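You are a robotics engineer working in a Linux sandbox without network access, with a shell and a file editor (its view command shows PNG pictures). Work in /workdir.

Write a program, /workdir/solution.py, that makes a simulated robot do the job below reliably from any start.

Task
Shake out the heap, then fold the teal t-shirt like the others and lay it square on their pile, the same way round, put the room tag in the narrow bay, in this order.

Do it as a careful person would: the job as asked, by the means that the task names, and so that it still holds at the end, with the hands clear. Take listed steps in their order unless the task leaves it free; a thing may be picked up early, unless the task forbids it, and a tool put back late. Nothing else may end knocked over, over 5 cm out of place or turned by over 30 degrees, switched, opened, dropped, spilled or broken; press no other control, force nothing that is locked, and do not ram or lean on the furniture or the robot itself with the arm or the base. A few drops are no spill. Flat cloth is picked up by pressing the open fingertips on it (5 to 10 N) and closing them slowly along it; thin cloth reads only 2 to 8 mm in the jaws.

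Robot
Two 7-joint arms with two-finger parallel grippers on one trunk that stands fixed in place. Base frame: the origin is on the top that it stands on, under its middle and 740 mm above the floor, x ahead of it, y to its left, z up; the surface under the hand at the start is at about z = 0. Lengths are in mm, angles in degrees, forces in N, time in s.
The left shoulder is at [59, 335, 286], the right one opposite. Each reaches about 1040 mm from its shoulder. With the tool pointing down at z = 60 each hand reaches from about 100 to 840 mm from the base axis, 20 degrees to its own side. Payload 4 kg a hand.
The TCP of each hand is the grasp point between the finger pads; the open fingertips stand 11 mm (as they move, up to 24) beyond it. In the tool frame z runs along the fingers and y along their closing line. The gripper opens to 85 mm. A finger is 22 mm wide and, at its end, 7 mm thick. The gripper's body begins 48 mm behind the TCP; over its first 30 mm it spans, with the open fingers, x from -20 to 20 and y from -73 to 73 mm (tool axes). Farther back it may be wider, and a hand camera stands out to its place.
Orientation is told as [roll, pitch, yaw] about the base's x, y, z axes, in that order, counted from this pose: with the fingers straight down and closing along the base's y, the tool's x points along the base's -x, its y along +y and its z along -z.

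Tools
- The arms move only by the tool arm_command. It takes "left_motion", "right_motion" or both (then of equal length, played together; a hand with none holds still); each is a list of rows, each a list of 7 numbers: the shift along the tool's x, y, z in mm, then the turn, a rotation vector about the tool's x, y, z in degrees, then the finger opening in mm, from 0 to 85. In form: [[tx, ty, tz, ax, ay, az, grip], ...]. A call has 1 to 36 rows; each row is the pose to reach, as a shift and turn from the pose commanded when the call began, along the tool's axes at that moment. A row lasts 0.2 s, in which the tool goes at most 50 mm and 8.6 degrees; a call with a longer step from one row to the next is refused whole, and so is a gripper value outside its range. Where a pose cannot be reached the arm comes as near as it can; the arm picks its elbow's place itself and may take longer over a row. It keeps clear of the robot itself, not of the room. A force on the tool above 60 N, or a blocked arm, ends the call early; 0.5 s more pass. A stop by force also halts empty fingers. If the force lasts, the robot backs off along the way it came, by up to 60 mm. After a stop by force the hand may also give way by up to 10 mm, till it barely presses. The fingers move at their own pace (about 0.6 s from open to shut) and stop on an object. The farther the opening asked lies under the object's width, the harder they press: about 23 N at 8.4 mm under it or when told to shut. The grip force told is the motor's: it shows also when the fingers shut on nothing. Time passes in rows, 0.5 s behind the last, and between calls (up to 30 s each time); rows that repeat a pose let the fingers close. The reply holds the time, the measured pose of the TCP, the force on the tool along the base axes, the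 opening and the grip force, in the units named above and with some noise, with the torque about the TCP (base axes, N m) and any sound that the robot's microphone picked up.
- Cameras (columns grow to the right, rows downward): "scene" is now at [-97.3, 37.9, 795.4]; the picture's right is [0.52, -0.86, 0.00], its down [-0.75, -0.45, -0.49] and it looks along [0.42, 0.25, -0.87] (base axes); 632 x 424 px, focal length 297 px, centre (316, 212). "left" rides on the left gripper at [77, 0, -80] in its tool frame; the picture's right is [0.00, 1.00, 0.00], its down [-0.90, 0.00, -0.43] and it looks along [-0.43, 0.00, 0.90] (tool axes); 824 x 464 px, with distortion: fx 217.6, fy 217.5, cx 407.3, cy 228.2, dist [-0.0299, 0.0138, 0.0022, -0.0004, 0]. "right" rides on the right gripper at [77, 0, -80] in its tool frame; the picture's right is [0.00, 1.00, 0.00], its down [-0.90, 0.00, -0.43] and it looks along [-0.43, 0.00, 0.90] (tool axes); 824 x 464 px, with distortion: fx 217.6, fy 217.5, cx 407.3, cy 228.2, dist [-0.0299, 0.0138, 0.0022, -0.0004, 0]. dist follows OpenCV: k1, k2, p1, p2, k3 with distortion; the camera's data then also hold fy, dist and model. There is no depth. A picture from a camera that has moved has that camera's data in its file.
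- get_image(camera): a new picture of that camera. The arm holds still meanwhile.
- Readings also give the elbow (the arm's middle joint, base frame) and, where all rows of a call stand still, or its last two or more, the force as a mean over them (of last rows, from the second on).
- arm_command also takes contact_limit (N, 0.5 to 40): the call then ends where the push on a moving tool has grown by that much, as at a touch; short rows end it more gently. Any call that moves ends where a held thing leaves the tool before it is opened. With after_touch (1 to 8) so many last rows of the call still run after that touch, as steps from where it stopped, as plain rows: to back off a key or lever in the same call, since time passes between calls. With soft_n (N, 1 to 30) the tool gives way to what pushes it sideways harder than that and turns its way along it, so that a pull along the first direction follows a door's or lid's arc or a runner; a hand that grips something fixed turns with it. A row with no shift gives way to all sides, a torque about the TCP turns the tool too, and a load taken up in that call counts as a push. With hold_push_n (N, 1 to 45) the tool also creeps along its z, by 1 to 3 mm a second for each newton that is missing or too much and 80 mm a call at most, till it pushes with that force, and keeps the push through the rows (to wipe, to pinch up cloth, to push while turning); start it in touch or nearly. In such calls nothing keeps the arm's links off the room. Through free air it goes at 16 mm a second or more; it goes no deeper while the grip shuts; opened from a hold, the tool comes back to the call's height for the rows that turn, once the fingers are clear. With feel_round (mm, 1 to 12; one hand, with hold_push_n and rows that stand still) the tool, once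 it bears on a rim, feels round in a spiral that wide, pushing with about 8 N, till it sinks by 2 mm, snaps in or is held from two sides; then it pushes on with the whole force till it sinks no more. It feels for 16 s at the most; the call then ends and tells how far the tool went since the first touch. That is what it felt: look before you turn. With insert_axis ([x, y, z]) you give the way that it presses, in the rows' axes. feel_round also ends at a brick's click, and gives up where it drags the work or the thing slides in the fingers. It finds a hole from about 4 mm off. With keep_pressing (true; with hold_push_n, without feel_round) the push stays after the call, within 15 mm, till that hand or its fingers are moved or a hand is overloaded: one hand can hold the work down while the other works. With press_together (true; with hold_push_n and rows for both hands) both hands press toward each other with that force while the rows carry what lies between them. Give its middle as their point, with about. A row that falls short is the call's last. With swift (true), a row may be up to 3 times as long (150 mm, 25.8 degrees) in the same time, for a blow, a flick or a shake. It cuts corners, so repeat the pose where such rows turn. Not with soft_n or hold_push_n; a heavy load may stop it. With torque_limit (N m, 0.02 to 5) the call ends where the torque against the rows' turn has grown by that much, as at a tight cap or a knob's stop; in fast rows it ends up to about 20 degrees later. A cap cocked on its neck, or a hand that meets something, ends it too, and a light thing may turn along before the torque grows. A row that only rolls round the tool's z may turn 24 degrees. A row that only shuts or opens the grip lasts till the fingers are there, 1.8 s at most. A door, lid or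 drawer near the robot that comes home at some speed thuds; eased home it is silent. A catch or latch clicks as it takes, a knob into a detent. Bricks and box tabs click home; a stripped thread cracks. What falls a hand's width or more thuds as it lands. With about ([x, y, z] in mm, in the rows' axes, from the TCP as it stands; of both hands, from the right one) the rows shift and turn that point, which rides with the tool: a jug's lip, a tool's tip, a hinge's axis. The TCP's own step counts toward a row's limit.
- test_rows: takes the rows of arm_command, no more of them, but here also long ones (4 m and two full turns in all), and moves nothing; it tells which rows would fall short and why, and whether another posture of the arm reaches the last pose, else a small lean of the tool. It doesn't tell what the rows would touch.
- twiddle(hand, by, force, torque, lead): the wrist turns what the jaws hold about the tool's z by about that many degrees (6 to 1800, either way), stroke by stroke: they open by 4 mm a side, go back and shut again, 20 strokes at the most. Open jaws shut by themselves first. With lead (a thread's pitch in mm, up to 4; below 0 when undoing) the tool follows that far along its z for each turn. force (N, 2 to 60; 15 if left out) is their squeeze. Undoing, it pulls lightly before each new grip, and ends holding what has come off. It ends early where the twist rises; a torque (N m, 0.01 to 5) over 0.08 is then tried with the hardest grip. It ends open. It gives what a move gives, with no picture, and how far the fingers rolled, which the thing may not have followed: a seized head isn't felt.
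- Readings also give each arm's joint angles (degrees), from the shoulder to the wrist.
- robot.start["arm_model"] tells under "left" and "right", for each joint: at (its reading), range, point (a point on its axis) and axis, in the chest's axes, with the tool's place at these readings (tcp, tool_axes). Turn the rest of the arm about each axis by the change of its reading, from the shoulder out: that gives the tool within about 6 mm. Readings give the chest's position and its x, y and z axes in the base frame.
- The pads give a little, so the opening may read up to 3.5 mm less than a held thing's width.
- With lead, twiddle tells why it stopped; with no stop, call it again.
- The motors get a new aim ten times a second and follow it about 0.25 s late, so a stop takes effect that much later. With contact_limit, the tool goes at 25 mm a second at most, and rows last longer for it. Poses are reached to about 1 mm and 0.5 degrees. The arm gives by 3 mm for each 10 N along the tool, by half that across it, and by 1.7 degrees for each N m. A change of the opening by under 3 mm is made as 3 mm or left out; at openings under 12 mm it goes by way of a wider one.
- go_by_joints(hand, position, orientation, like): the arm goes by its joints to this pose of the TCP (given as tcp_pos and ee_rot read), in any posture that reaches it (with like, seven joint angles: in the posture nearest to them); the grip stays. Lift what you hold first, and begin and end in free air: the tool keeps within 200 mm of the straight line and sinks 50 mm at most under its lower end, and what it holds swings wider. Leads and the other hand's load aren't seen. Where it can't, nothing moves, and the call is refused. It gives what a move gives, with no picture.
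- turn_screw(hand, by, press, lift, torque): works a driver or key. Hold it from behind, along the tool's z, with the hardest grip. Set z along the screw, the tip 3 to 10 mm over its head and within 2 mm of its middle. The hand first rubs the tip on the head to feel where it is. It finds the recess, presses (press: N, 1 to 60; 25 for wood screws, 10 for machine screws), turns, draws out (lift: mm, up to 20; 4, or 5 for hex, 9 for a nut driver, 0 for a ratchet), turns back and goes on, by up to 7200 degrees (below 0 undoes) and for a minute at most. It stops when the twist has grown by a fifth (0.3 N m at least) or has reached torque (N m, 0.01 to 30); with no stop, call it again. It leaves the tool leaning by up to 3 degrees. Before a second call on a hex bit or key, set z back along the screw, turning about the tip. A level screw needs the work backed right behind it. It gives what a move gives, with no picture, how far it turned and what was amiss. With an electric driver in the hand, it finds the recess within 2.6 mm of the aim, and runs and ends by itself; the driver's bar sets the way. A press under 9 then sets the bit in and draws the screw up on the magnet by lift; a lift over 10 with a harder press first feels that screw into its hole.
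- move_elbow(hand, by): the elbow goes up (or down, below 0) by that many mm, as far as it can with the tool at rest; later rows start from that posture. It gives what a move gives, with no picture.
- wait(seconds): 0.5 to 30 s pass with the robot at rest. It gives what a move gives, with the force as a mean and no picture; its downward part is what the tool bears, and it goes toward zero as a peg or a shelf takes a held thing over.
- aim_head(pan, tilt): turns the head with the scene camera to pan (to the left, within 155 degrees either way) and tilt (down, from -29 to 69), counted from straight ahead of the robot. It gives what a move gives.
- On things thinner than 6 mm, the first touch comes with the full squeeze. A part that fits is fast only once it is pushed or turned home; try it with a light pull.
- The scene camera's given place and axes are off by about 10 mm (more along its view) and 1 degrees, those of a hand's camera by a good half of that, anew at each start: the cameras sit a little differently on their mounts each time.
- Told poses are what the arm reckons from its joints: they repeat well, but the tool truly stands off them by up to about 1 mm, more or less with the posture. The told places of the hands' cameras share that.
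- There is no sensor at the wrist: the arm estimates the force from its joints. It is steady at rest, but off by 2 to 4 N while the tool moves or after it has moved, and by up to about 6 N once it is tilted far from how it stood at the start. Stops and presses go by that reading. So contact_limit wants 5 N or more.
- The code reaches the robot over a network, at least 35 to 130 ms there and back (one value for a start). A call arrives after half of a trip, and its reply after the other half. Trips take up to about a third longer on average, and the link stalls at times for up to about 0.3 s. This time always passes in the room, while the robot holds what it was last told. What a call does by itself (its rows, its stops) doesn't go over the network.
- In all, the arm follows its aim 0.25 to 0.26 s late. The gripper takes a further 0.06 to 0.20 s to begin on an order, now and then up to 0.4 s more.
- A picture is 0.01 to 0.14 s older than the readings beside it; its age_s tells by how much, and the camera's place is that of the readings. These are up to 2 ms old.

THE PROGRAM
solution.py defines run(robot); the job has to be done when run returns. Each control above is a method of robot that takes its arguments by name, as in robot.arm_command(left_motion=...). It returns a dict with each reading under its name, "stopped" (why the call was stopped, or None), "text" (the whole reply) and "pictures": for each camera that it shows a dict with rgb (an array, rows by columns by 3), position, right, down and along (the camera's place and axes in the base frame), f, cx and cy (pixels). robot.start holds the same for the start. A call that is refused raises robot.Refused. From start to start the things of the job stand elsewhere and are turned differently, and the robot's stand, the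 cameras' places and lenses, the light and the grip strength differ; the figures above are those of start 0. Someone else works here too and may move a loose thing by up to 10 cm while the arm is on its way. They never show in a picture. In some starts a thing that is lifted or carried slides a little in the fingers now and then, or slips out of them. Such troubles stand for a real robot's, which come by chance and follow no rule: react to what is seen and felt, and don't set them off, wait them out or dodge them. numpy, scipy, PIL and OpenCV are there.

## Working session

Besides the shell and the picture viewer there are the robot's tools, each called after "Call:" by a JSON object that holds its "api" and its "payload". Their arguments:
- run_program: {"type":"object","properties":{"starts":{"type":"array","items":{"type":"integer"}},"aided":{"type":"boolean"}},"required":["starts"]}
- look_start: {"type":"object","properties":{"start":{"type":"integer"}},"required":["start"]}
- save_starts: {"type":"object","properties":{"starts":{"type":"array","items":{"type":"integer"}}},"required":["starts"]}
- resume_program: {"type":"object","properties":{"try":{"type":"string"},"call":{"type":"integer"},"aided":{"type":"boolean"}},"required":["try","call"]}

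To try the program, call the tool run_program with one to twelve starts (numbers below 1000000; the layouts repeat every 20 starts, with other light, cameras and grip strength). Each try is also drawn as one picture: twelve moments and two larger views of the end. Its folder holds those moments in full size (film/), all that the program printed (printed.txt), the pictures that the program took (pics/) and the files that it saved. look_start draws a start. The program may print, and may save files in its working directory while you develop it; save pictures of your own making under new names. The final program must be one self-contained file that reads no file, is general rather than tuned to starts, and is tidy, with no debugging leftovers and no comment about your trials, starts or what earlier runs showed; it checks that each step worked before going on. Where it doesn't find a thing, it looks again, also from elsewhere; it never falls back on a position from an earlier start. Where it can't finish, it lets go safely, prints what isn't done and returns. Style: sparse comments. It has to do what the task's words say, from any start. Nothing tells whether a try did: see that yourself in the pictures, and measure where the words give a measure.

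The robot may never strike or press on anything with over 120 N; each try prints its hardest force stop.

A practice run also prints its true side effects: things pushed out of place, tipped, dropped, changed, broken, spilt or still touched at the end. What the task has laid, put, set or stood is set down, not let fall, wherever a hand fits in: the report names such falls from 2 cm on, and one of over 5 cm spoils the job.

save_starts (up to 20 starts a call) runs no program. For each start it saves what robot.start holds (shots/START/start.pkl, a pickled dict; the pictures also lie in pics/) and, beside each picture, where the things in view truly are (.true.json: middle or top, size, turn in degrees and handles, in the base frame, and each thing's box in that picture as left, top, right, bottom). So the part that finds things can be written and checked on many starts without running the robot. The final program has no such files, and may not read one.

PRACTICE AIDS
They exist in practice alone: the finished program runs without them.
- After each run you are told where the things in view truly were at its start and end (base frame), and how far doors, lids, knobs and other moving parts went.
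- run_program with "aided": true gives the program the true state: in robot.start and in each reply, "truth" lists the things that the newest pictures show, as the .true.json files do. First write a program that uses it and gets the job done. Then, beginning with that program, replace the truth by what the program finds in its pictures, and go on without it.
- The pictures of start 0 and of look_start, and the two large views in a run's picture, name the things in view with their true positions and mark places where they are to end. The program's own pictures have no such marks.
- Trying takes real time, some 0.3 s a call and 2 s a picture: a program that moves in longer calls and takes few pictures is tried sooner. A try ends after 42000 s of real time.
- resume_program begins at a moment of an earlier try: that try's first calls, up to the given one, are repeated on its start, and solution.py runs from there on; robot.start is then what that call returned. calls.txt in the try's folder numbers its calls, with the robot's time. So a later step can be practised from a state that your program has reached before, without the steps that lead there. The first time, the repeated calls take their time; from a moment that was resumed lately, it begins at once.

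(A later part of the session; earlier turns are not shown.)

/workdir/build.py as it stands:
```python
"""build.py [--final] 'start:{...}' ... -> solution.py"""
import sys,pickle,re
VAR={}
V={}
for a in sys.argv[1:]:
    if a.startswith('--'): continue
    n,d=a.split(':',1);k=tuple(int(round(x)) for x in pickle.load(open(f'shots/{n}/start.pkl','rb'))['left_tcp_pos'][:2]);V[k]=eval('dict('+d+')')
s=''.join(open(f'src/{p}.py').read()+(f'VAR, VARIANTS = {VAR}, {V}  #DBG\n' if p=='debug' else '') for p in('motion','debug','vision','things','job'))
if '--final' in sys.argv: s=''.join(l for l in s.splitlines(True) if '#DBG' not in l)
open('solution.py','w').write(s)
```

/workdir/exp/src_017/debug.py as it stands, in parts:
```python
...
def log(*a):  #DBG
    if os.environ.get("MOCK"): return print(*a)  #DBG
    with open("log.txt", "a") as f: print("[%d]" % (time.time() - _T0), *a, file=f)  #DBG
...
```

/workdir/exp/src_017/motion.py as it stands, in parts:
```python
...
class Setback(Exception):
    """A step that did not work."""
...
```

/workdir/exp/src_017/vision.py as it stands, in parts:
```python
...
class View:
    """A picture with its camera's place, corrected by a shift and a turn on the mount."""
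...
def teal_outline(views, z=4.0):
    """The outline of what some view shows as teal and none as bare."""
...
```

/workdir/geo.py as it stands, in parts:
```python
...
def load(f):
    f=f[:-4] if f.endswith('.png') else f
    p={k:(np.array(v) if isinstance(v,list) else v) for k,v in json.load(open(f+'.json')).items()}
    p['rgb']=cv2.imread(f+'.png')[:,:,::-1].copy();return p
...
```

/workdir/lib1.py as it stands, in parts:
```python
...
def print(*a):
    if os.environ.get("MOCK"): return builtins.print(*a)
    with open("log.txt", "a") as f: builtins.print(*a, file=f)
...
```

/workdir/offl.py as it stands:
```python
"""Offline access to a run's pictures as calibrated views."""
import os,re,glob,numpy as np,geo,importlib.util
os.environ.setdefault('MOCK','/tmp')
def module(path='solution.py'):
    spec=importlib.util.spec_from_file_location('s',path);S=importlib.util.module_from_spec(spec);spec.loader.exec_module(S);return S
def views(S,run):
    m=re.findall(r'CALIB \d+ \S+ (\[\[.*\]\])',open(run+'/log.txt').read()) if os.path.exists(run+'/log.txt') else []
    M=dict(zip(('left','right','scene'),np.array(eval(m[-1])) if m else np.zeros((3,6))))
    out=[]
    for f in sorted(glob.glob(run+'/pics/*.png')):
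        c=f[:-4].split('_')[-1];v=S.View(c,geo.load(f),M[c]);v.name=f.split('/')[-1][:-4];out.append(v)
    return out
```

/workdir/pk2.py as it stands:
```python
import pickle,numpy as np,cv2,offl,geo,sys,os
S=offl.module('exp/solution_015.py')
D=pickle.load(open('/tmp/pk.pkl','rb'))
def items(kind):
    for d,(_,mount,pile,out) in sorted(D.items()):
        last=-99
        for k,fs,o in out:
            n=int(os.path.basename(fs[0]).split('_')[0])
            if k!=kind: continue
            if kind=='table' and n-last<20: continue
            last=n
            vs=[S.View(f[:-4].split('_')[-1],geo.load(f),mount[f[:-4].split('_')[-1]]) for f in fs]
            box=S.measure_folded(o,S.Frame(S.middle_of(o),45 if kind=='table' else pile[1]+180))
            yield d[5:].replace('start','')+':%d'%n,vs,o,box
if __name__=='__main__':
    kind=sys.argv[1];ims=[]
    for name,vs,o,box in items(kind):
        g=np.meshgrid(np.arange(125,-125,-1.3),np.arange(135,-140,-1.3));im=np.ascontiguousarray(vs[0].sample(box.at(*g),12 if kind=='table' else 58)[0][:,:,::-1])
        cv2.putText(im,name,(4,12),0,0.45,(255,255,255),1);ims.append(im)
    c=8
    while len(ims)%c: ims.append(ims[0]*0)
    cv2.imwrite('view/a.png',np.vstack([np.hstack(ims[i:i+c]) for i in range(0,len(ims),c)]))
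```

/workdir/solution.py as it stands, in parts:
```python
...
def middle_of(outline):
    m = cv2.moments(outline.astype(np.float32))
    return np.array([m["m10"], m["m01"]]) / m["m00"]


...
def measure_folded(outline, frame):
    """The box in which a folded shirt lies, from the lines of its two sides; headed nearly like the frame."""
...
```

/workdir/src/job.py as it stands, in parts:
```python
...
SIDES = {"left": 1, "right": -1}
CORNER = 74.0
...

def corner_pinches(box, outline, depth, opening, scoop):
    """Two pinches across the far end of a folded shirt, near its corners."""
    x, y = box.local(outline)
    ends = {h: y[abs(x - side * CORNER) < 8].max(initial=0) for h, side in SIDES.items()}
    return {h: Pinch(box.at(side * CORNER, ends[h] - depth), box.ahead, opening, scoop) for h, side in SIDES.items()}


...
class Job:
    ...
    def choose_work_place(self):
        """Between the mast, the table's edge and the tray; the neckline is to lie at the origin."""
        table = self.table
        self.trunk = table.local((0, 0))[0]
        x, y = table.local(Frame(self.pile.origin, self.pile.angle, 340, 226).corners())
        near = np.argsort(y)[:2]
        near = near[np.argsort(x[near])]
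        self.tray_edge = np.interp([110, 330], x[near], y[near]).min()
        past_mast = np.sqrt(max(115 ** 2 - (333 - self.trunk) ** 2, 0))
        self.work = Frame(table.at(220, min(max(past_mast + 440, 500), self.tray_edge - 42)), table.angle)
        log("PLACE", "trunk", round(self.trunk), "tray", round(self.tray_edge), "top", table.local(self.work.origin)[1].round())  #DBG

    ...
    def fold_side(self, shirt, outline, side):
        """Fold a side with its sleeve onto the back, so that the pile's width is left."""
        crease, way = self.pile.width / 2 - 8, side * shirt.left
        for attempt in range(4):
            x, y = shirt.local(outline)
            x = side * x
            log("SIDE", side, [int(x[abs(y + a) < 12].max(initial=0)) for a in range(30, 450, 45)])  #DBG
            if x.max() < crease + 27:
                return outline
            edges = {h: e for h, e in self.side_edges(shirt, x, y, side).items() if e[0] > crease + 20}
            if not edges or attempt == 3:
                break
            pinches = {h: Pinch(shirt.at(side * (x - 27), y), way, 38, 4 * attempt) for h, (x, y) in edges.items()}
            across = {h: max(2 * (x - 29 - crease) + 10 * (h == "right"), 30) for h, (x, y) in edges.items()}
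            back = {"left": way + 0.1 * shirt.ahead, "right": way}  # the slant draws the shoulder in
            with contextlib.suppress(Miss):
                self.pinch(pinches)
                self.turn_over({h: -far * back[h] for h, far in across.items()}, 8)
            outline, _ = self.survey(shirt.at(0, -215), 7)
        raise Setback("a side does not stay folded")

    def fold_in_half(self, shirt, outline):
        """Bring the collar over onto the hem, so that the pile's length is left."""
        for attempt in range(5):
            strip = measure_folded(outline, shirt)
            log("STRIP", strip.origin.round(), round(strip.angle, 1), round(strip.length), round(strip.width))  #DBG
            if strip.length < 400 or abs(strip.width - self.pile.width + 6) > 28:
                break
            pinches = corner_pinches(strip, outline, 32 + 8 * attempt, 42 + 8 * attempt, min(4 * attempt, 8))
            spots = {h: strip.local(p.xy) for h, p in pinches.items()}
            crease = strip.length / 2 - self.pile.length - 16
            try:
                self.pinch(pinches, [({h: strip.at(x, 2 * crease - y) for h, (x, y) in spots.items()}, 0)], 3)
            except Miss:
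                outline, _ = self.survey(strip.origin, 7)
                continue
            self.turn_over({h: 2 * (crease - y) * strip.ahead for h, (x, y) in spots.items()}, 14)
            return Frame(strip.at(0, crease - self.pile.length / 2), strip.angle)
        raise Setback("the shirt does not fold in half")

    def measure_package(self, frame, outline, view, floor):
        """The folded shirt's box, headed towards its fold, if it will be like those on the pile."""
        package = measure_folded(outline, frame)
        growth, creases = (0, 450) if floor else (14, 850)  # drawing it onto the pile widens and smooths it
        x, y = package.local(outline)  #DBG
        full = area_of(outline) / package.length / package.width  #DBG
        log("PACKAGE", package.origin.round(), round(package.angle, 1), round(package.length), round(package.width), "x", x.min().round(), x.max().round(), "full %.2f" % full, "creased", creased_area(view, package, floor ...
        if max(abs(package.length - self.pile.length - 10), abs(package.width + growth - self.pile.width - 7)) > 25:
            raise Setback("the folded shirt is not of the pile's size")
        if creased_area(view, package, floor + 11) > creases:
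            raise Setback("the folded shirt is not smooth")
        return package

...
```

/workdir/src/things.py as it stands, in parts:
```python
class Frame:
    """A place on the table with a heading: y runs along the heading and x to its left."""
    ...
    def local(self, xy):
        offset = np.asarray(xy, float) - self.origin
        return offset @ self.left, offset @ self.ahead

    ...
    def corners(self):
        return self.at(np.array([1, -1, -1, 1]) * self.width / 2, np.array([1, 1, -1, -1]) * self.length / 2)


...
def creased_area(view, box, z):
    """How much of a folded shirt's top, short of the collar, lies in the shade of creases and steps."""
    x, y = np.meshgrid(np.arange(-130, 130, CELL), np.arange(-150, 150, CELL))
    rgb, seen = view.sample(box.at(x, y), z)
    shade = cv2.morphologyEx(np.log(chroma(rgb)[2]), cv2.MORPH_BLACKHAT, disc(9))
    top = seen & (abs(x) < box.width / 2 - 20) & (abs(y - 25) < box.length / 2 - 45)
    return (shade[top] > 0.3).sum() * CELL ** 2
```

```bash
cd /workdir && cat > pk9.py <<'E'
"""half-fold pinches against the strip's edges"""
import sys,glob,os,re,numpy as np,cv2,pickle
import offl,geo,pk2
S=pk2.S
num=lambda f:int(os.path.basename(f).split('_')[0]);cam=lambda f:f[:-4].split('_')[-1]
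def poses(l): return {h:(np.array(eval(p),float),float(w)) for h,p,w in re.findall(r' ([lr]) (\[[^\]]*\]) w ([\d.]+)',l)}
keep=[]
for d,(_,mount,pile,out) in sorted(pk2.D.items()):
    if not os.path.exists(d+'/log.txt'): continue
    tab=[o for o in out if o[0]=='table']
    if not tab: continue
    n=num(tab[0][1][0])
    fs=sorted(glob.glob(d+'/pics/*.png'),key=lambda f:(num(f),f))
    pairs=[(fs[i-1],f) for i,f in enumerate(fs) if cam(f)=='right' and cam(fs[i-1])=='left' and num(fs[i-1])==num(f)-1 and 9<num(f)<n]
    L=open(d+'/log.txt').read().split('\n');j=[i for i,l in enumerate(L) if 'PACKAGE' in l][0];I=[i for i,l in enumerate(L[:j]) if 'STRIP' in l]
    for i,(a,b) in zip(I,pairs[-len(I):]):
        m=re.search(r'STRIP \[\s*(\S+)\s+(\S+)\] (\S+) (\S+) (\S+)',L[i]);st=S.Frame((float(m[1]),float(m[2])),float(m[3]),float(m[4]))
        o=S.teal_outline([S.View('left',geo.load(a),mount['left']),S.View('right',geo.load(b),mount['right'])],7)
        mv=[l for l in L[i:j] if 'hold_push' in l]
        if not mv: continue
        p=poses(mv[0]);x,y=st.local(o);s='%-14s W %s'%(d[5:],m[5])
        for h,side in(('l',1),('r',-1)):
            px,py=st.local(p[h][0][:2]);e=[(side*x)[abs(y-py-k)<4].max(initial=0) for k in(0,21,42)]
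            s+=' | %s x %3.0f y %3.0f edge %3.0f %3.0f %3.0f w %.1f'%(h,side*px,py-st.length/2,*e,p[h][1])
        print(s);keep.append((d,o,st.origin,st.angle))
pickle.dump(keep,open('/tmp/strips.pkl','wb'))
E
python pk9.py
```

```text
012_start14    W 163 | l x  75 y -39 edge  84  85   0 w 5.1 | r x  72 y -37 edge  82  81   0 w 4.8
012_start18    W 171 | l x  71 y -37 edge  80  81   0 w 4.4 | r x  74 y -35 edge  81  80   0 w 4.0
012_start4     W 174 | l x  73 y -46 edge  75  77  52 w 3.6 | r x  72 y -39 edge  85  82  53 w 4.4
012_start5     W 172 | l x  72 y -36 edge  82  81   0 w 3.6 | r x  73 y -38 edge  82  83   0 w 3.6
012_start6     W 169 | l x  73 y -38 edge  84  84   0 w 4.8 | r x  72 y -41 edge  94  84   0 w 2.8
012_start7     W 172 | l x  73 y -36 edge  85  84   0 w 3.6 | r x  73 y -39 edge  81  79   0 w 3.9
012_start8     W 175 | l x  72 y -38 edge  87  85   0 w 3.9 | r x  73 y -38 edge  94  82  52 w 3.7
012_start9     W 176 | l x  74 y -37 edge  81  80   0 w 4.1 | r x  73 y -36 edge  86  85   0 w 4.1
013_start0     W 165 | l x  74 y -39 edge  85  85   0 w 4.1 | r x  71 y -35 edge  80  79   0 w 3.6
013_start10    W 171 | l x  71 y -33 edge  81  79   0 w 4.4 | r x  73 y -40 edge  88  85   0 w 3.6
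013_start11    W 185 | l x  71 y -44 edge  85  77  53 w 4.0 | r x  73 y -38 edge  86  80   0 w 2.0
013_start13    W 177 | l x  71 y -40 edge  90  81  55 w 4.0 | r x  73 y -37 edge  89  87   0 w 5.9
013_start15    W 170 | l x  74 y -39 edge  84  84  54 w 3.5 | r x  73 y -40 edge  78  78   0 w 3.5
013_start16    W 170 | l x  72 y -43 edge  78  76  53 w 4.8 | r x  73 y -41 edge 100  82   0 w 3.1
013_start7     W 173 | l x  72 y -44 edge  78  71  58 w 3.9 | r x  73 y -37 edge  84  83   0 w 3.9
014_start21    W 165 | l x  74 y -46 edge  90  78  56 w 3.4 | r x  74 y -47 edge  75  72  53 w 4.2
014_start22    W 167 | l x  73 y -36 edge  84  83   0 w 4.8 | r x  73 y -35 edge  81  80   0 w 4.8
014_start23    W 173 | l x  72 y -37 edge  83  83   0 w 4.4 | r x  73 y -34 edge  78  77   0 w 3.9
014_start24    W 180 | l x  72 y -42 edge  81  78  52 w 3.9 | r x  73 y -37 edge  89  82   0 w 3.9
014_start25    W 165 | l x  72 y -44 edge  92  84  56 w 3.5 | r x  73 y -42 edge  79  78   0 w 4.1
014_start26    W 172 | l x  73 y -39 edge  90  87   0 w 4.0 | r x  74 y -38 edge  92  81  43 w 3.6
014_start27    W 178 | l x  72 y -41 edge  90  88   0 w 4.9 | r x  72 y -37 edge  85  82   0 w 4.3
014_start28    W 178 | l x  72 y -35 edge  89  86   0 w 5.2 | r x  74 y -36 edge  90  90   0 w 3.7
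014_start37    W 169 | l x  73 y -41 edge  83  79  50 w 4.8 | r x  73 y -45 edge  79  79   0 w 4.3
017_start150   W 172 | l x  73 y -43 edge  78  73  57 w 4.8 | r x  73 y -42 edge  72  69  51 w 1.2
017_start150   W 174 | l x  73 y -64 edge  75  80  70 w 4.4 | r x  72 y -51 edge  76  73  65 w 2.0
017_start151   W 166 | l x  73 y -58 edge  71  69  64 w 3.3 | r x  74 y -48 edge  77  74  49 w 4.0
017_start152   W 180 | l x  72 y -38 edge  87  80   0 w 3.6 | r x  74 y -43 edge  73  69  51 w 3.6
017_start153   W 176 | l x  71 y -40 edge  78  75  47 w 3.6 | r x  75 y -45 edge  87  86   0 w 4.3
017_start154   W 172 | l x  72 y -45 edge  75  69  59 w 3.6 | r x  73 y -53 edge  74  70  53 w 3.6
017_start155   W 175 | l x  72 y -36 edge  77  76   0 w 4.0 | r x  73 y -48 edge  73  69  59 w 3.6
017_start156   W 188 | l x  72 y -35 edge  84  78   0 w 4.8 | r x  73 y -41 edge  80  78  46 w 4.8
017_start157   W 168 | l x  72 y -45 edge  75  73  56 w 4.4 | r x  73 y -47 edge  77  75  55 w 3.6
017_start158   W 177 | l x  72 y -52 edge  72  68  64 w 1.9 | r x  75 y -46 edge  78  68  60 w 6.0
017_start158   W 177 | l x  72 y -68 edge  75  73  66 w 3.6 | r x  74 y -56 edge  80  76  67 w 6.5
017_start159   W 174 | l x  73 y -44 edge  83  77  58 w 4.1 | r x  73 y -48 edge  76  74  45 w 3.6
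```

```bash
cd /workdir && for r in 012_start4 013_start0 014_start21 015_start140 017_start150; do echo $r; grep -n -E "crease, way|across = |back = \{" runs/$r/solution.py | cut -c1-170; done; cat > pk10.py <<'E'
import sys,glob,os,re,numpy as np,cv2,pickle
import offl,geo,pk2
S=pk2.S
num=lambda f:int(os.path.basename(f).split('_')[0]);cam=lambda f:f[:-4].split('_')[-1]
fin={}
for n,vs,o,b in pk2.items('pile'): fin.setdefault(n.split(':')[0],(o,b))
R={}
for d,(_,mount,pile,out) in sorted(pk2.D.items()):
    tab=[o for o in out if o[0]=='table']
    if not tab or (len(sys.argv)>1 and not any(a in d for a in sys.argv[1:])): continue
    n=num(tab[0][1][0])
    fs=sorted(glob.glob(d+'/pics/*.png'),key=lambda f:(num(f),f))
    a,b=[(fs[i-1],f) for i,f in enumerate(fs) if cam(f)=='right' and cam(fs[i-1])=='left' and num(fs[i-1])==num(f)-1 and 9<num(f)<n][-1]
    o=S.teal_outline([S.View('left',geo.load(a),mount['left']),S.View('right',geo.load(b),mount['right'])],7)
    st=S.measure_folded(o,S.Frame(S.middle_of(o),45));x,y=st.local(o);y=y-st.length/2
    p=[np.ptp(x[abs(y+k)<6]) for k in(35,80,130,180,230,280,330,380)]
    o,b=fin[d[5:].replace('start','')];x,y=b.local(o);y=y+b.length/2
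    q=[np.ptp(x[abs(y-k)<6]) for k in(40,80,120,160,195)]+[np.ptp(x)]
    print('%-13s'%d[5:],*['%3.0f'%v for v in p],'|',*['%3.0f'%v for v in q]);R.setdefault(d[5:8],[]).append(p+q)
for k,v in R.items(): print(k,np.mean(v,0).round().astype(int),np.std(v,0).round().astype(int))
E
python pk10.py
```

```text
012_start4
1053:        crease, way = self.pile.width / 2 + VAR["crease"], side * shirt.left
013_start0
1070:        crease, way = self.pile.width / 2 + VAR["crease"], side * shirt.left
014_start21
1081:        crease, way = self.pile.width / 2 + VAR["crease"], side * shirt.left
1100:                across = {h: max(2 * (e[0] - 29 - crease) + VAR["hem"] * (h == "right"), 30) for h, e in edges.items()}
015_start140
1064:        crease, way = self.pile.width / 2 - 5, side * shirt.left
1074:            across = {h: max(2 * (x - 29 - crease) + 16 * (h == "right"), 30) for h, (x, y) in edges.items()}
1075:            back = {"left": way + 0.15 * shirt.ahead, "right": way}  # the slant draws the shoulder in
017_start150
1136:        crease, way = self.pile.width / 2 - 8, side * shirt.left
1147:            across = {h: max(2 * (x - 29 - crease) + 10 * (h == "right"), 30) for h, (x, y) in edges.items()}
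1148:            back = {"left": way + 0.1 * shirt.ahead, "right": way}  # the slant draws the shoulder in
012_start14   168 166 166 166 164 162 155 155 | 196 191 183 173 166 198
012_start18   161 166 168 170 172 173 174 169 | 190 194 187 184 180 194
012_start4    162 169 174 176 180 178 172 163 | 202 202 196 189 186 203
012_start5    164 170 173 173 174 174 170 163 | 188 191 189 180 174 192
012_start6    178 169 165 169 171 173 171 167 | 192 199 196 187 173 205
012_start7    166 168 175 173 175 174 171 164 | 193 193 187 183 178 194
012_start8    181 179 177 177 176 171 168 162 | 200 199 194 187 185 202
012_start9    167 169 172 175 179 180 177 174 | 185 191 187 185 184 191
013_start0    165 165 166 169 166 165 164 158 | 199 195 188 183 175 199
013_start10   169 170 172 172 174 171 167 156 | 218 207 197 191 187 219
013_start11   170 180 185 188 190 187 182 177 | 201 200 194 192 190 201
013_start13   179 181 177 179 180 178 176 173 | 203 199 195 192 186 203
013_start15   162 169 170 171 171 170 170 164 | 187 189 185 179 174 190
013_start16   177 177 173 173 171 169 170 168 | 206 202 194 185 181 207
013_start7    159 169 170 175 179 178 173 166 | 205 201 196 190 186 206
014_start21   159 156 161 163 166 167 167 166 | 184 193 187 184 173 193
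014_start22   165 164 167 167 168 168 169 161 | 183 188 183 177 174 189
014_start23   162 170 170 174 176 175 173 175 | 200 199 194 187 180 202
014_start24   168 178 179 181 184 184 180 173 | 211 210 205 197 189 211
014_start25   171 167 165 167 168 167 162 158 | 199 193 190 175 170 202
014_start26   181 191 181 173 174 172 170 160 | 204 196 190 184 177 204
014_start27   175 175 176 181 180 179 175 163 | 207 207 200 192 187 208
014_start28   178 180 180 180 178 177 175 170 | 201 200 193 189 185 202
014_start37   162 164 167 170 172 174 173 165 | 193 193 189 179 177 195
015_start140  149 163 176 185 189 186 182 177 | 206 205 199 196 196 208
015_start142  161 165 171 178 179 176 175 171 | 192 194 189 187 181 195
015_start143  149 167 176 177 176 168 163 155 | 193 194 194 190 183 197
015_start144  159 173 184 187 185 184 178 166 | 206 207 208 203 196 209
015_start145  159 175 184 190 194 190 181 164 | 200 206 206 202 196 207
015_start146  155 157 169 184 189 189 187 178 | 201 197 197 196 196 203
015_start147  164 174 175 181 185 182 170 161 | 196 209 207 202 193 212
015_start148  154 158 166 177 182 181 179 174 | 192 190 190 188 183 193
015_start149  136 159 174 185 188 190 183 172 | 197 202 200 196 196 204
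017_start150  153 156 166 175 177 177 173 170 | 203 212 208 199 190 214
017_start151  146 155 161 169 171 173 168 160 | 186 185 184 177 175 187
017_start152  159 163 173 183 187 185 179 169 | 196 206 208 207 205 211
017_start153  165 166 175 180 181 177 175 171 | 186 190 187 188 187 191
017_start154  143 158 165 169 177 178 174 169 | 197 196 191 188 185 199
017_start155  147 163 176 180 181 179 167 155 | 184 192 195 193 189 204
017_start156  163 181 187 190 191 190 186 176 | 212 211 211 205 198 214
017_start157  150 155 157 165 172 173 172 167 | 191 187 185 178 175 191
017_start158  147 159 171 179 182 181 177 169 | 189 195 189 187 186 195
017_start159  156 169 169 178 181 178 171 167 | 184 195 196 191 187 196
012 [168 169 171 172 174 173 170 165 193 195 190 183 178 197] [7 4 4 4 5 5 6 5 5 4 5 5 6 5]
013 [169 173 173 175 176 174 171 166 203 199 193 187 183 204] [7 6 6 6 7 7 6 7 9 5 4 5 6 8]
014 [169 172 172 173 174 174 172 166 198 198 192 185 179 201] [ 7 10  7  6  6  6  5  6  9  7  6  7  6  7]
015 [154 166 175 183 185 183 178 169 198 200 199 195 191 203] [8 7 6 4 5 7 7 7 5 6 7 6 6 6]
017 [153 162 170 177 180 179 174 167 193 197 195 191 188 200] [ 7  8  8  7  6  5  5  6  9  9 10 10  9  9]
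```

```bash
cd /workdir && for r in 012_start4 013_start0 014_start21; do echo $r; grep -n -E "^VAR, " runs/$r/solution.py | cut -c1-300; done; sed -n 1078,1108p runs/014_start21/solution.py | cut -c1-190; for r in runs/014_start*; do grep -h VARIANT $r/log.txt; done
```

```text
012_start4
273:VAR, VARIANTS = {'half': 128, 'rounds': 11, 'crease': -8, 'hem': 10, 'depth': 30, 'bite': 16, 'scoop': 10, 'drag': 0.15, 'slack': 1.2, 'over': 16, 'tol': 20, 'tries': 2, 'baylook': 130}, {(349, 521): {'spoil': 'strip'}, (398, 484): {'spoil': 'pile'}}  #DBG
013_start0
273:VAR, VARIANTS = {'half': 128, 'rounds': 11, 'crease': -8, 'hem': 10, 'depth': 30, 'bite': 20, 'far': 0, 'head': 190, 'scoop': 10, 'drag': 0.15, 'slack': 1.2, 'over': 16, 'tol': 20, 'tries': 2, 'baylook': 130}, {(444, 608): {'far': 1}, (384, 495): {'far': 1}, (456, 598): {'far': 1}, (389, 522): {
014_start21
273:VAR, VARIANTS = {'rounds': 14, 'crease': -8, 'hem': 10, 'tilt': 0.0, 'tries': 1}, {(439, 612): {'tilt': 0.12, 'crease': -5, 'hem': 16}, (417, 468): {'tilt': 0.12, 'crease': -5, 'hem': 16}, (418, 484): {'tilt': 0.12, 'crease': -5, 'hem': 16}, (458, 509): {'tilt': 0.12, 'crease': -5, 'hem': 16}, (

    def fold_side(self, shirt, outline, side):
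        """Fold a side with its sleeve onto the back, so that the pile's width is left."""
        crease, way = self.pile.width / 2 + VAR["crease"], side * shirt.left
        for attempt in range(4):
            x, y = shirt.local(outline)
            x = side * x
            log("SIDE", side, [int(x[abs(y + a) < 12].max(initial=0)) for a in range(30, 450, 45)])  #DBG
            if x.max() < crease + 27:
                return outline
            sleeve = np.where((y > -200) & (y < -15), x - 0.25 * abs(y + 150), -999).argmax()
            hem = max(y[np.where(y < -320, x - 0.35 * y, -999).argmax()], 22 - shirt.length)
            while hem < -340 and crowding({"right": np.r_[shirt.at(side * 150, hem), 0, shirt.angle + 180, 0, -20 * shirt.ahead]}).any():
                hem += 8
            edges = {"left": (x[sleeve] - 5, y[sleeve] + 5), "right": (x[abs(y - hem) < 12].max(initial=0), hem)}
            if side < 0:  # both fingers have to stand on the table
                edges = {h: (min(x, self.table.local(shirt.at(0, y))[0] - 22), y) for h, (x, y) in edges.items()}
            edges = {h: e for h, e in edges.items() if e[0] > crease + 20}
            if not edges or attempt == 3:
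                break
            with contextlib.suppress(Miss):
                self.pinch({h: Pinch(shirt.at(side * (e[0] - 27), e[1]), way, 38, 4 * attempt) for h, e in edges.items()})
                across = {h: max(2 * (e[0] - 29 - crease) + VAR["hem"] * (h == "right"), 30) for h, e in edges.items()}
                self.turn_over({h: -far * (way + VAR["tilt"] * (h == "left") * shirt.ahead) for h, far in across.items()}, 8)
            outline, _ = self.survey(shirt.at(0, -215), "side", 7)
        raise Setback("a side does not stay folded")

    def fold_in_half(self, shirt, outline):
        """Bring the collar over onto the hem, so that the pile's length is left."""
        for attempt in range(3):
            strip = measure_folded(outline, shirt)
[0] VARIANT {'rounds': 14, 'crease': -8, 'hem': 10, 'tilt': 0.0, 'tries': 1}
[0] VARIANT {'rounds': 14, 'crease': -8, 'hem': 10, 'tilt': 0.0, 'tries': 1}
[0] VARIANT {'rounds': 14, 'crease': -8, 'hem': 10, 'tilt': 0.0, 'tries': 1}
[0] VARIANT {'rounds': 14, 'crease': -8, 'hem': 10, 'tilt': 0.0, 'tries': 1}
[0] VARIANT {'rounds': 14, 'crease': -8, 'hem': 10, 'tilt': 0.0, 'tries': 1}
[0] VARIANT {'rounds': 14, 'crease': -8, 'hem': 10, 'tilt': 0.0, 'tries': 1}
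[0] VARIANT {'rounds': 14, 'crease': -8, 'hem': 10, 'tilt': 0.0, 'tries': 1}
[0] VARIANT {'rounds': 14, 'crease': -8, 'hem': 10, 'tilt': 0.0, 'tries': 1}
[0] VARIANT {'rounds': 14, 'crease': -8, 'hem': 10, 'tilt': 0.0, 'tries': 1}
[0] VARIANT {'rounds': 14, 'crease': -8, 'hem': 10, 'tilt': 0.0, 'tries': 1}
```

```bash
cd /workdir && python - <<'E'
p='src/job.py';s=open(p).read()
def rep(a,b):
    global s
    assert s.count(a)==1,a
    s=s.replace(a,b)
rep("np.interp([110, 330], x[near], y[near])","np.interp([80, 340], x[near], y[near])")
rep("self.pile.width / 2 - 8, side","self.pile.width / 2 - 10, side")
rep("if x.max() < crease + 27:","if x.max() < crease + 29:")
rep("if e[0] > crease + 20}","if e[0] > crease + 22}")
rep('+ 10 * (h == "right"), 30)','+ 6 * (h == "right"), 30)')
rep('''            back = {"left": way + 0.1 * shirt.ahead, "right": way}  # the slant draws the shoulder in
''','')
rep("{h: -far * back[h] for h, far in across.items()}","{h: -far * way for h, far in across.items()}")
rep("{h: 2 * (crease - y) * strip.ahead for h, (x, y) in spots.items()}","{h: 2 * (crease + x / 45 - y) * strip.ahead for h, (x, y) in spots.items()}")
rep('''        x, y = package.local(outline)  #DBG
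''','''        x, y = package.local(outline)
        fold = (abs(x) < 60) & (y > 0)
        slant = np.degrees(np.polyfit(x[fold], y[fold], 1)[0])
''')
rep('''"full %.2f" % full,''','''"full %.2f slant %.1f" % (full, slant),''')
rep('''        if creased_area(view, package, floor + 11) > creases:
''','''        if abs(slant) > 6 or np.ptp(x) > self.pile.width + 30:
            raise Setback("the folded shirt is not square")
        if creased_area(view, package, floor + 11) > creases:
''')
open(p,'w').write(s)
E
sed -n '/def measure_package/,/return package/p' src/job.py | cut -c1-170; cat mk.sh; grep -h PLACE runs/017_*/log.txt
```

```text
    def measure_package(self, frame, outline, view, floor):
        """The folded shirt's box, headed towards its fold, if it will be like those on the pile."""
        package = measure_folded(outline, frame)
        growth, creases = (0, 450) if floor else (14, 850)  # drawing it onto the pile widens and smooths it
        x, y = package.local(outline)
        fold = (abs(x) < 60) & (y > 0)
        slant = np.degrees(np.polyfit(x[fold], y[fold], 1)[0])
        full = area_of(outline) / package.length / package.width  #DBG
        log("PACKAGE", package.origin.round(), round(package.angle, 1), round(package.length), round(package.width), "x", x.min().round(), x.max().round(), "full %.2f sla
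        if max(abs(package.length - self.pile.length - 10), abs(package.width + growth - self.pile.width - 7)) > 25:
            raise Setback("the folded shirt is not of the pile's size")
        if abs(slant) > 6 or np.ptp(x) > self.pile.width + 30:
            raise Setback("the folded shirt is not square")
        if creased_area(view, package, floor + 11) > creases:
            raise Setback("the folded shirt is not smooth")
        return package
# usage: mk.sh FLAT starts...
F=$1; shift
for n in "$@"; do echo $n; done | xargs -P2 -I{} sh -c "FLAT=$F timeout 560 python mock1.py {} 2>&1 | sed -e 's/ F \[0, 0, 0\]//g' > /tmp/m{}.txt"
for n in "$@"; do echo "--- $n"; grep -A1 -E '!!|SETBACK|Traceback|Error|^==|PLACE|FINAL|TAG IN|PACKAGE|File' /tmp/m$n.txt | grep -v '^--' | cut -c1-200; done
[34] PLACE trunk 374 tray 577 top 535.0
[37] PLACE trunk 426 tray 560 top 508.0
[45] PLACE trunk 477 tray 573 top 500.0
[40] PLACE trunk 473 tray 470 top 428.0
[43] PLACE trunk 474 tray 465 top 423.0
[30] PLACE trunk 374 tray 563 top 521.0
[43] PLACE trunk 479 tray 568 top 500.0
[41] PLACE trunk 373 tray 581 top 539.0
[44] PLACE trunk 426 tray 579 top 507.0
[30] PLACE trunk 376 tray 566 top 524.0
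```

```bash
cd /workdir && python - <<'E'
import pk2,numpy as np
for kind in('table','pile'):
    r=[]
    for name,vs,o,box in pk2.items(kind):
        x,y=box.local(o);e=[y[abs(x-s*55)<8].max(initial=0) for s in(1,-1)]
        r.append((round(e[0]-e[1]),name))
    r.sort();print(kind,r[:7],r[-4:])
E
```

```text
table [(-15, '017_150:129'), (-13, '017_155:94'), (-11, '015_146:136'), (-8, '015_147:96'), (-8, '015_149:109'), (-7, '012_5:92'), (-7, '015_145:96')] [(3, '012_14:92'), (3, '017_154:109'), (4, '013_7:148'), (10, '017_157:210')]
pile [(-14, '017_150:149'), (-14, '017_155:114'), (-9, '012_14:115'), (-8, '014_27:145'), (-6, '012_6:116'), (-6, '013_11:119'), (-6, '014_25:117')] [(5, '017_153:138'), (5, '017_157:229'), (6, '013_10:143'), (7, '017_152:167')]
```

```bash
cd /workdir && python - <<'E'
p='src/job.py';s=open(p).read()
def rep(a,b):
    global s
    assert s.count(a)==1,a
    s=s.replace(a,b)
rep('''def corner_pinches(box, outline, depth, opening, scoop):
    """Two pinches across the far end of a folded shirt, near its corners."""
    x, y = box.local(outline)
    ends = {h: y[abs(x - side * CORNER) < 8].max(initial=0) for h, side in SIDES.items()}
''','''def far_ends(box, outline, aside):
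    """How far a folded shirt reaches ahead, that far to the left and to the right of its middle."""
    x, y = box.local(outline)
    return {h: y[abs(x - side * aside) < 8].max(initial=0) for h, side in SIDES.items()}


def corner_pinches(box, outline, depth, opening, scoop):
    """Two pinches across the far end of a folded shirt, near its corners."""
    ends = far_ends(box, outline, CORNER)
''')
rep('''        x, y = package.local(outline)
        fold = (abs(x) < 60) & (y > 0)
        slant = np.degrees(np.polyfit(x[fold], y[fold], 1)[0])
''','''        fold = far_ends(package, outline, 55)
        x, y = package.local(outline); slant = fold["left"] - fold["right"]  #DBG
''')
rep('''if abs(slant) > 6 or np.ptp(x) > self.pile.width + 30:''','''if abs(fold["left"] - fold["right"]) > 11 or np.ptp(outline @ package.left) > self.pile.width + 30:''')
open(p,'w').write(s)
E
python build.py && timeout 570 sh mk.sh 1 9 13
```

```text
--- 9
PLACE trunk 385 tray 582 top 540.0
MOVE 2 {'swift': True} t=15.9 miss 0 r [330, -560, 290, -90, -6, 5] w 85.0 q[-10,15,40,92,-8,85,141] 
PACKAGE [259.  21.] 45.8 233 152 x -79.0 81.0 full 0.96 slant 0.7 creased 18.0
MOVE 7 {'swift': True} t=689.3 miss 0 r [330, -560, 290, -90, -6, 5] w 50.0 q[-70,17,-39,90,9,85,120] 
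PACKAGE [624. 394.] 674.8 234 197 x -113.0 113.0 full 0.91 slant -3.9 creased 31.5
SETBACK the folded shirt is not square
MOVE 3  t=717.3 miss 0 l [601, 391, 280, -174, 0, 0] w 50.0 q[-16,35,-20,60,11,86,-7] r [330, -560, 290, -90, -6, 5] w 50.0 q[-25,13,20,91,-4,84,135] 
SETBACK the shirt does not unfold
MOVE 2  t=745.2 miss 0 r [290, 259, 310, -82, 1, 2] w 50.0 q[66,49,-12,26,10,103,27] 
  !!SHORT left 7 22 [301. 252. 514.] 15 2 50 [-26.  -2. -42.  73.   0. 113.  24.]
MOVE 22 {'swift': True} t=813.5 miss 0 l [334, -55, 500, -220, 7, -10] w 2.4 q[29,22,-51,46,22,106,-28] 
PACKAGE [259.  24.] 43.8 233 155 x -86.0 83.0 full 0.93 slant -5.0 creased 0.0
MOVE 7 {'swift': True} t=1238.0 miss 0 r [330, -560, 290, -90, -6, 5] w 50.0 q[-4,16,49,92,-10,85,144] 
PACKAGE [611. 390.] 674.1 245 162 x -101.0 93.0 full 0.90 slant -14.7 creased 6.75
SETBACK the folded shirt is not of the pile's size
MOVE 3  t=1264.6 miss 0 l [583, 390, 280, -173, 0, 0] w 50.0 q[2,31,17,66,-9,84,6] r [330, -560, 290, -90, -6, 5] w 50.0 q[-13,14,36,92,-7,85,140] 
SETBACK the shirt does not unfold
MOVE 2  t=1292.6 miss 0 r [290, 259, 310, -82, 1, 2] w 50.0 q[69,49,4,27,-3,103,30] 
SETBACK the shirt does not come to lie open
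MOVE 3  t=1423.4 miss 0 l [408, 310, 67, -178, 0, 0] w 60.0 q[-24,31,-36,121,30,37,-35] r [628, 89, 67, -45, 0, 0] w 60.0 q[35,70,-5,27,5,84,97] 
SETBACK the shirt does not come to lie open
MOVE 3  t=1426.2 miss 0 l [408, 310, 180, -178, 0, 0] w 70.0 q[-34,19,-47,112,16,56,-22] r [628, 89, 180, -45, 3, 3] w 70.0 q[35,61,-6,25,5,90,97] 
TAG IN BAY (array([25., -0.]), 0)
MOVE 8 {'swift': True} t=1453.8 miss 0 l [480, 330, 290, -90, 0, 0] w 85.0 q[23,16,31,88,-9,78,-81] 
== start 9 t 1454 awake 882
--- 13
PLACE trunk 485 tray 463 top 421.0
MOVE 11 {'swift': True} t=9.5 miss 0 r [330, -560, 290, -90, -6, 5] w 85.0 q[-11,15,38,92,-8,85,140] 
  !! {'MAST': ('left', array([ 69.,  -8., 306.]))}
MOVE 22 {'swift': True} t=244.8 miss 0 l [69, -8, 306, -195, -2, 11] w 2.4 q[51,19,-50,88,11,90,-86] r [400, -339, 306, -45, -10, 0] w 2.4 q[13,12,18,90,-3,89,141] 
  !!SHORT right 18 20 [ 274. -313.  459.] 7 1 14 [ 44.  -1.  39.  84.   0. 115. 130.]
MOVE 20 {'swift': True} t=264.9 miss 0 l [83, -131, 406, -225, 3, -2] w 2.4 q[84,20,-9,60,6,98,-46] r [266, -314, 406, -45, -23, -1] w 2.4 q[42,3,42,87,-1,115,135] 
  !!SHORT right 17 19 [ 275. -314.  459.] 7 1 9 [ 22.  -1.  18.  83.  -0. 115. -49.]
MOVE 19 {'swift': True} t=303.1 miss 0 l [82, -130, 406, -225, 3, -2] w 2.4 q[68,23,-37,59,17,100,-55] r [267, -315, 406, -225, -23, -1] w 2.4 q[21,3,19,86,-1,114,-47] 
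  !!SHORT right 17 19 [ 274. -314.  459.] 7 1 10 [ 28.  -1.  24.  84.   0. 115. -49.]
MOVE 19 {'swift': True} t=341.3 miss 0 l [82, -130, 406, -225, 3, -2] w 2.4 q[81,20,-14,60,8,99,-48] r [267, -315, 406, -225, -23, -1] w 2.4 q[27,3,25,86,-1,114,-46] 
PACKAGE [ 242. -128.] 41.6 240 159 x -88.0 86.0 full 0.93 slant -8.9 creased 0.0
MOVE 5 {'swift': True} t=407.6 miss 0 r [330, -560, 290, -90, -6, 5] w 50.0 q[-15,14,33,92,-6,85,139] 
PACKAGE [596. 235.] 662.2 248 201 x -111.0 107.0 full 0.89 slant -20.5 creased 4.5
SETBACK the folded shirt is not square
MOVE 3  t=434.2 miss 0 l [565, 260, 280, -188, 0, 0] w 50.0 q[16,28,14,70,-6,82,5] r [330, -560, 290, -90, -6, 5] w 50.0 q[-18,14,29,91,-6,85,138] 
SETBACK the shirt does not unfold
MOVE 2  t=461.3 miss 0 r [209, 175, 310, -81, 0, 0] w 50.0 q[69,31,-8,60,4,89,23] 
  !!SHORT right 20 22 [ 276. -316.  459.] 7 1 12 [ 35.  -1.  32.  84.   0. 115. 131.]
MOVE 22 {'swift': True} t=810.5 miss 0 l [80, -128, 406, -225, 3, -2] w 2.4 q[70,23,-35,60,16,100,-54] r [268, -316, 406, -45, -23, -1] w 2.4 q[34,3,34,86,-1,114,135] 
  !!SHORT right 17 19 [ 276. -315.  459.] 7 1 8 [ 22.  -1.  18.  83.  -0. 115. -48.]
MOVE 19 {'swift': True} t=849.9 miss 0 l [80, -128, 406, -225, 3, -2] w 2.4 q[90,19,0,60,3,98,-44] r [268, -316, 406, -225, -23, -1] w 2.4 q[21,3,19,86,-1,114,-46] 
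  !!SHORT right 17 19 [ 275. -314.  459.] 7 1 10 [ 27.  -1.  23.  84.   0. 115. -49.]
MOVE 19 {'swift': True} t=886.9 miss 0 l [82, -130, 406, -225, 3, -2] w 2.4 q[74,21,-26,60,13,99,-51] r [267, -315, 406, -225, -23, -1] w 2.4 q[26,3,25,86,-1,114,-46] 
PACKAGE [ 243. -130.] 43.9 236 156 x -85.0 92.0 full 0.97 slant -4.4 creased 0.0
MOVE 5 {'swift': True} t=954.4 miss 0 r [330, -560, 290, -90, -6, 5] w 50.0 q[-16,14,32,92,-6,85,138] 
PACKAGE [617. 257.] 673.8 234 201 x -112.0 110.0 full 0.92 slant 6.1 creased 20.25
SETBACK the folded shirt is not square
MOVE 3  t=981.0 miss 0 l [583, 254, 280, -188, 0, 0] w 50.0 q[24,32,30,66,-15,85,11] r [330, -560, 290, -90, -6, 5] w 50.0 q[-20,14,26,91,-5,84,137] 
SETBACK the shirt does not unfold
MOVE 2  t=1008.9 miss 0 r [209, 175, 310, -81, 0, 0] w 50.0 q[68,31,-11,60,6,89,22] 
  !!SHORT right 18 20 [ 276. -316.  459.] 7 1 8 [ -4.   0.  -7.  83.  -0. 115. 132.]
MOVE 20 {'swift': True} t=1113.8 miss 0 l [80, -128, 406, -225, 3, -2] w 2.4 q[71,22,-32,60,15,100,-53] r [268, -316, 406, -45, -23, -1] w 2.4 q[-4,4,-7,85,0,114,132] 
  !!SHORT right 17 19 [ 274. -314.  459.] 7 1 15 [ 51.  -2.  46.  84.   1. 115. -50.]
MOVE 19 {'swift': True} t=1152.0 miss 0 l [82, -130, 406, -225, 3, -2] w 2.4 q[89,19,0,60,3,98,-44] r [267, -314, 406, -225, -23, -1] w 2.4 q[48,3,49,87,-1,115,-44] 
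  !!SHORT right 17 19 [ 275. -315.  459.] 7 1 12 [ 62.  -2.  56.  84.   1. 115. -50.]
MOVE 19 {'swift': True} t=1189.0 miss 0 l [81, -129, 406, -225, 3, -2] w 2.4 q[74,21,-26,60,13,99,-51] r [268, -316, 406, -225, -23, -1] w 2.4 q[59,4,61,87,-2,115,-42] 
PACKAGE [ 246. -136.] 46.7 237 154 x -88.0 83.0 full 0.96 slant 1.5 creased 0.0
MOVE 5 {'swift': True} t=1256.3 miss 0 r [330, -560, 290, -90, -6, 5] w 50.0 q[-34,13,8,91,-2,84,133] 
PACKAGE [608. 243.] 659.5 253 219 x -122.0 123.0 full 0.84 slant -25.3 creased 31.5
SETBACK the folded shirt is not of the pile's size
MOVE 3  t=1283.1 miss 0 l [582, 254, 280, -188, 0, 0] w 50.0 q[18,31,18,66,-9,84,7] r [330, -560, 290, -90, -6, 5] w 50.0 q[-39,13,2,91,0,84,131] 
SETBACK the shirt does not unfold
MOVE 2  t=1310.5 miss 0 r [209, 175, 310, -81, 0, 0] w 50.0 q[58,34,-31,60,17,91,14] 
TAG IN BAY (array([25., -1.]), 0)
MOVE 9 {'swift': True} t=1355.0 miss 0 l [480, 330, 290, -90, 0, 0] w 85.0 q[3,16,4,87,-1,78,-89] 
== start 13 t 1355 awake 781
```

```bash
cd /workdir && python - <<'E'
import json,pickle
print(pickle.load(open('shots/13/start.pkl','rb'))['left_tcp_pos'])
print(json.load(open('shots/13/pics/000_left.json'))['position'], json.load(open('runs/017_start153/pics/000_left.json'))['position'])
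E
ls shots
```

```text
[386.5, 494.0, 367.6]
[309.0, 494.9, 447.3] [318.5, 494.2, 443.0]
0
1
10
11
12
13
14
15
16
17
18
19
2
3
4
5
6
7
8
9
```

```bash
cd /workdir && python build.py '4:spoil="pile"' '6:spoil="strip"' && grep -n "^VAR" solution.py && cp -r src exp/src_018
```

```text
273:VAR, VARIANTS = {}, {(398, 484): {'spoil': 'pile'}, (410, 474): {'spoil': 'strip'}}  #DBG
```

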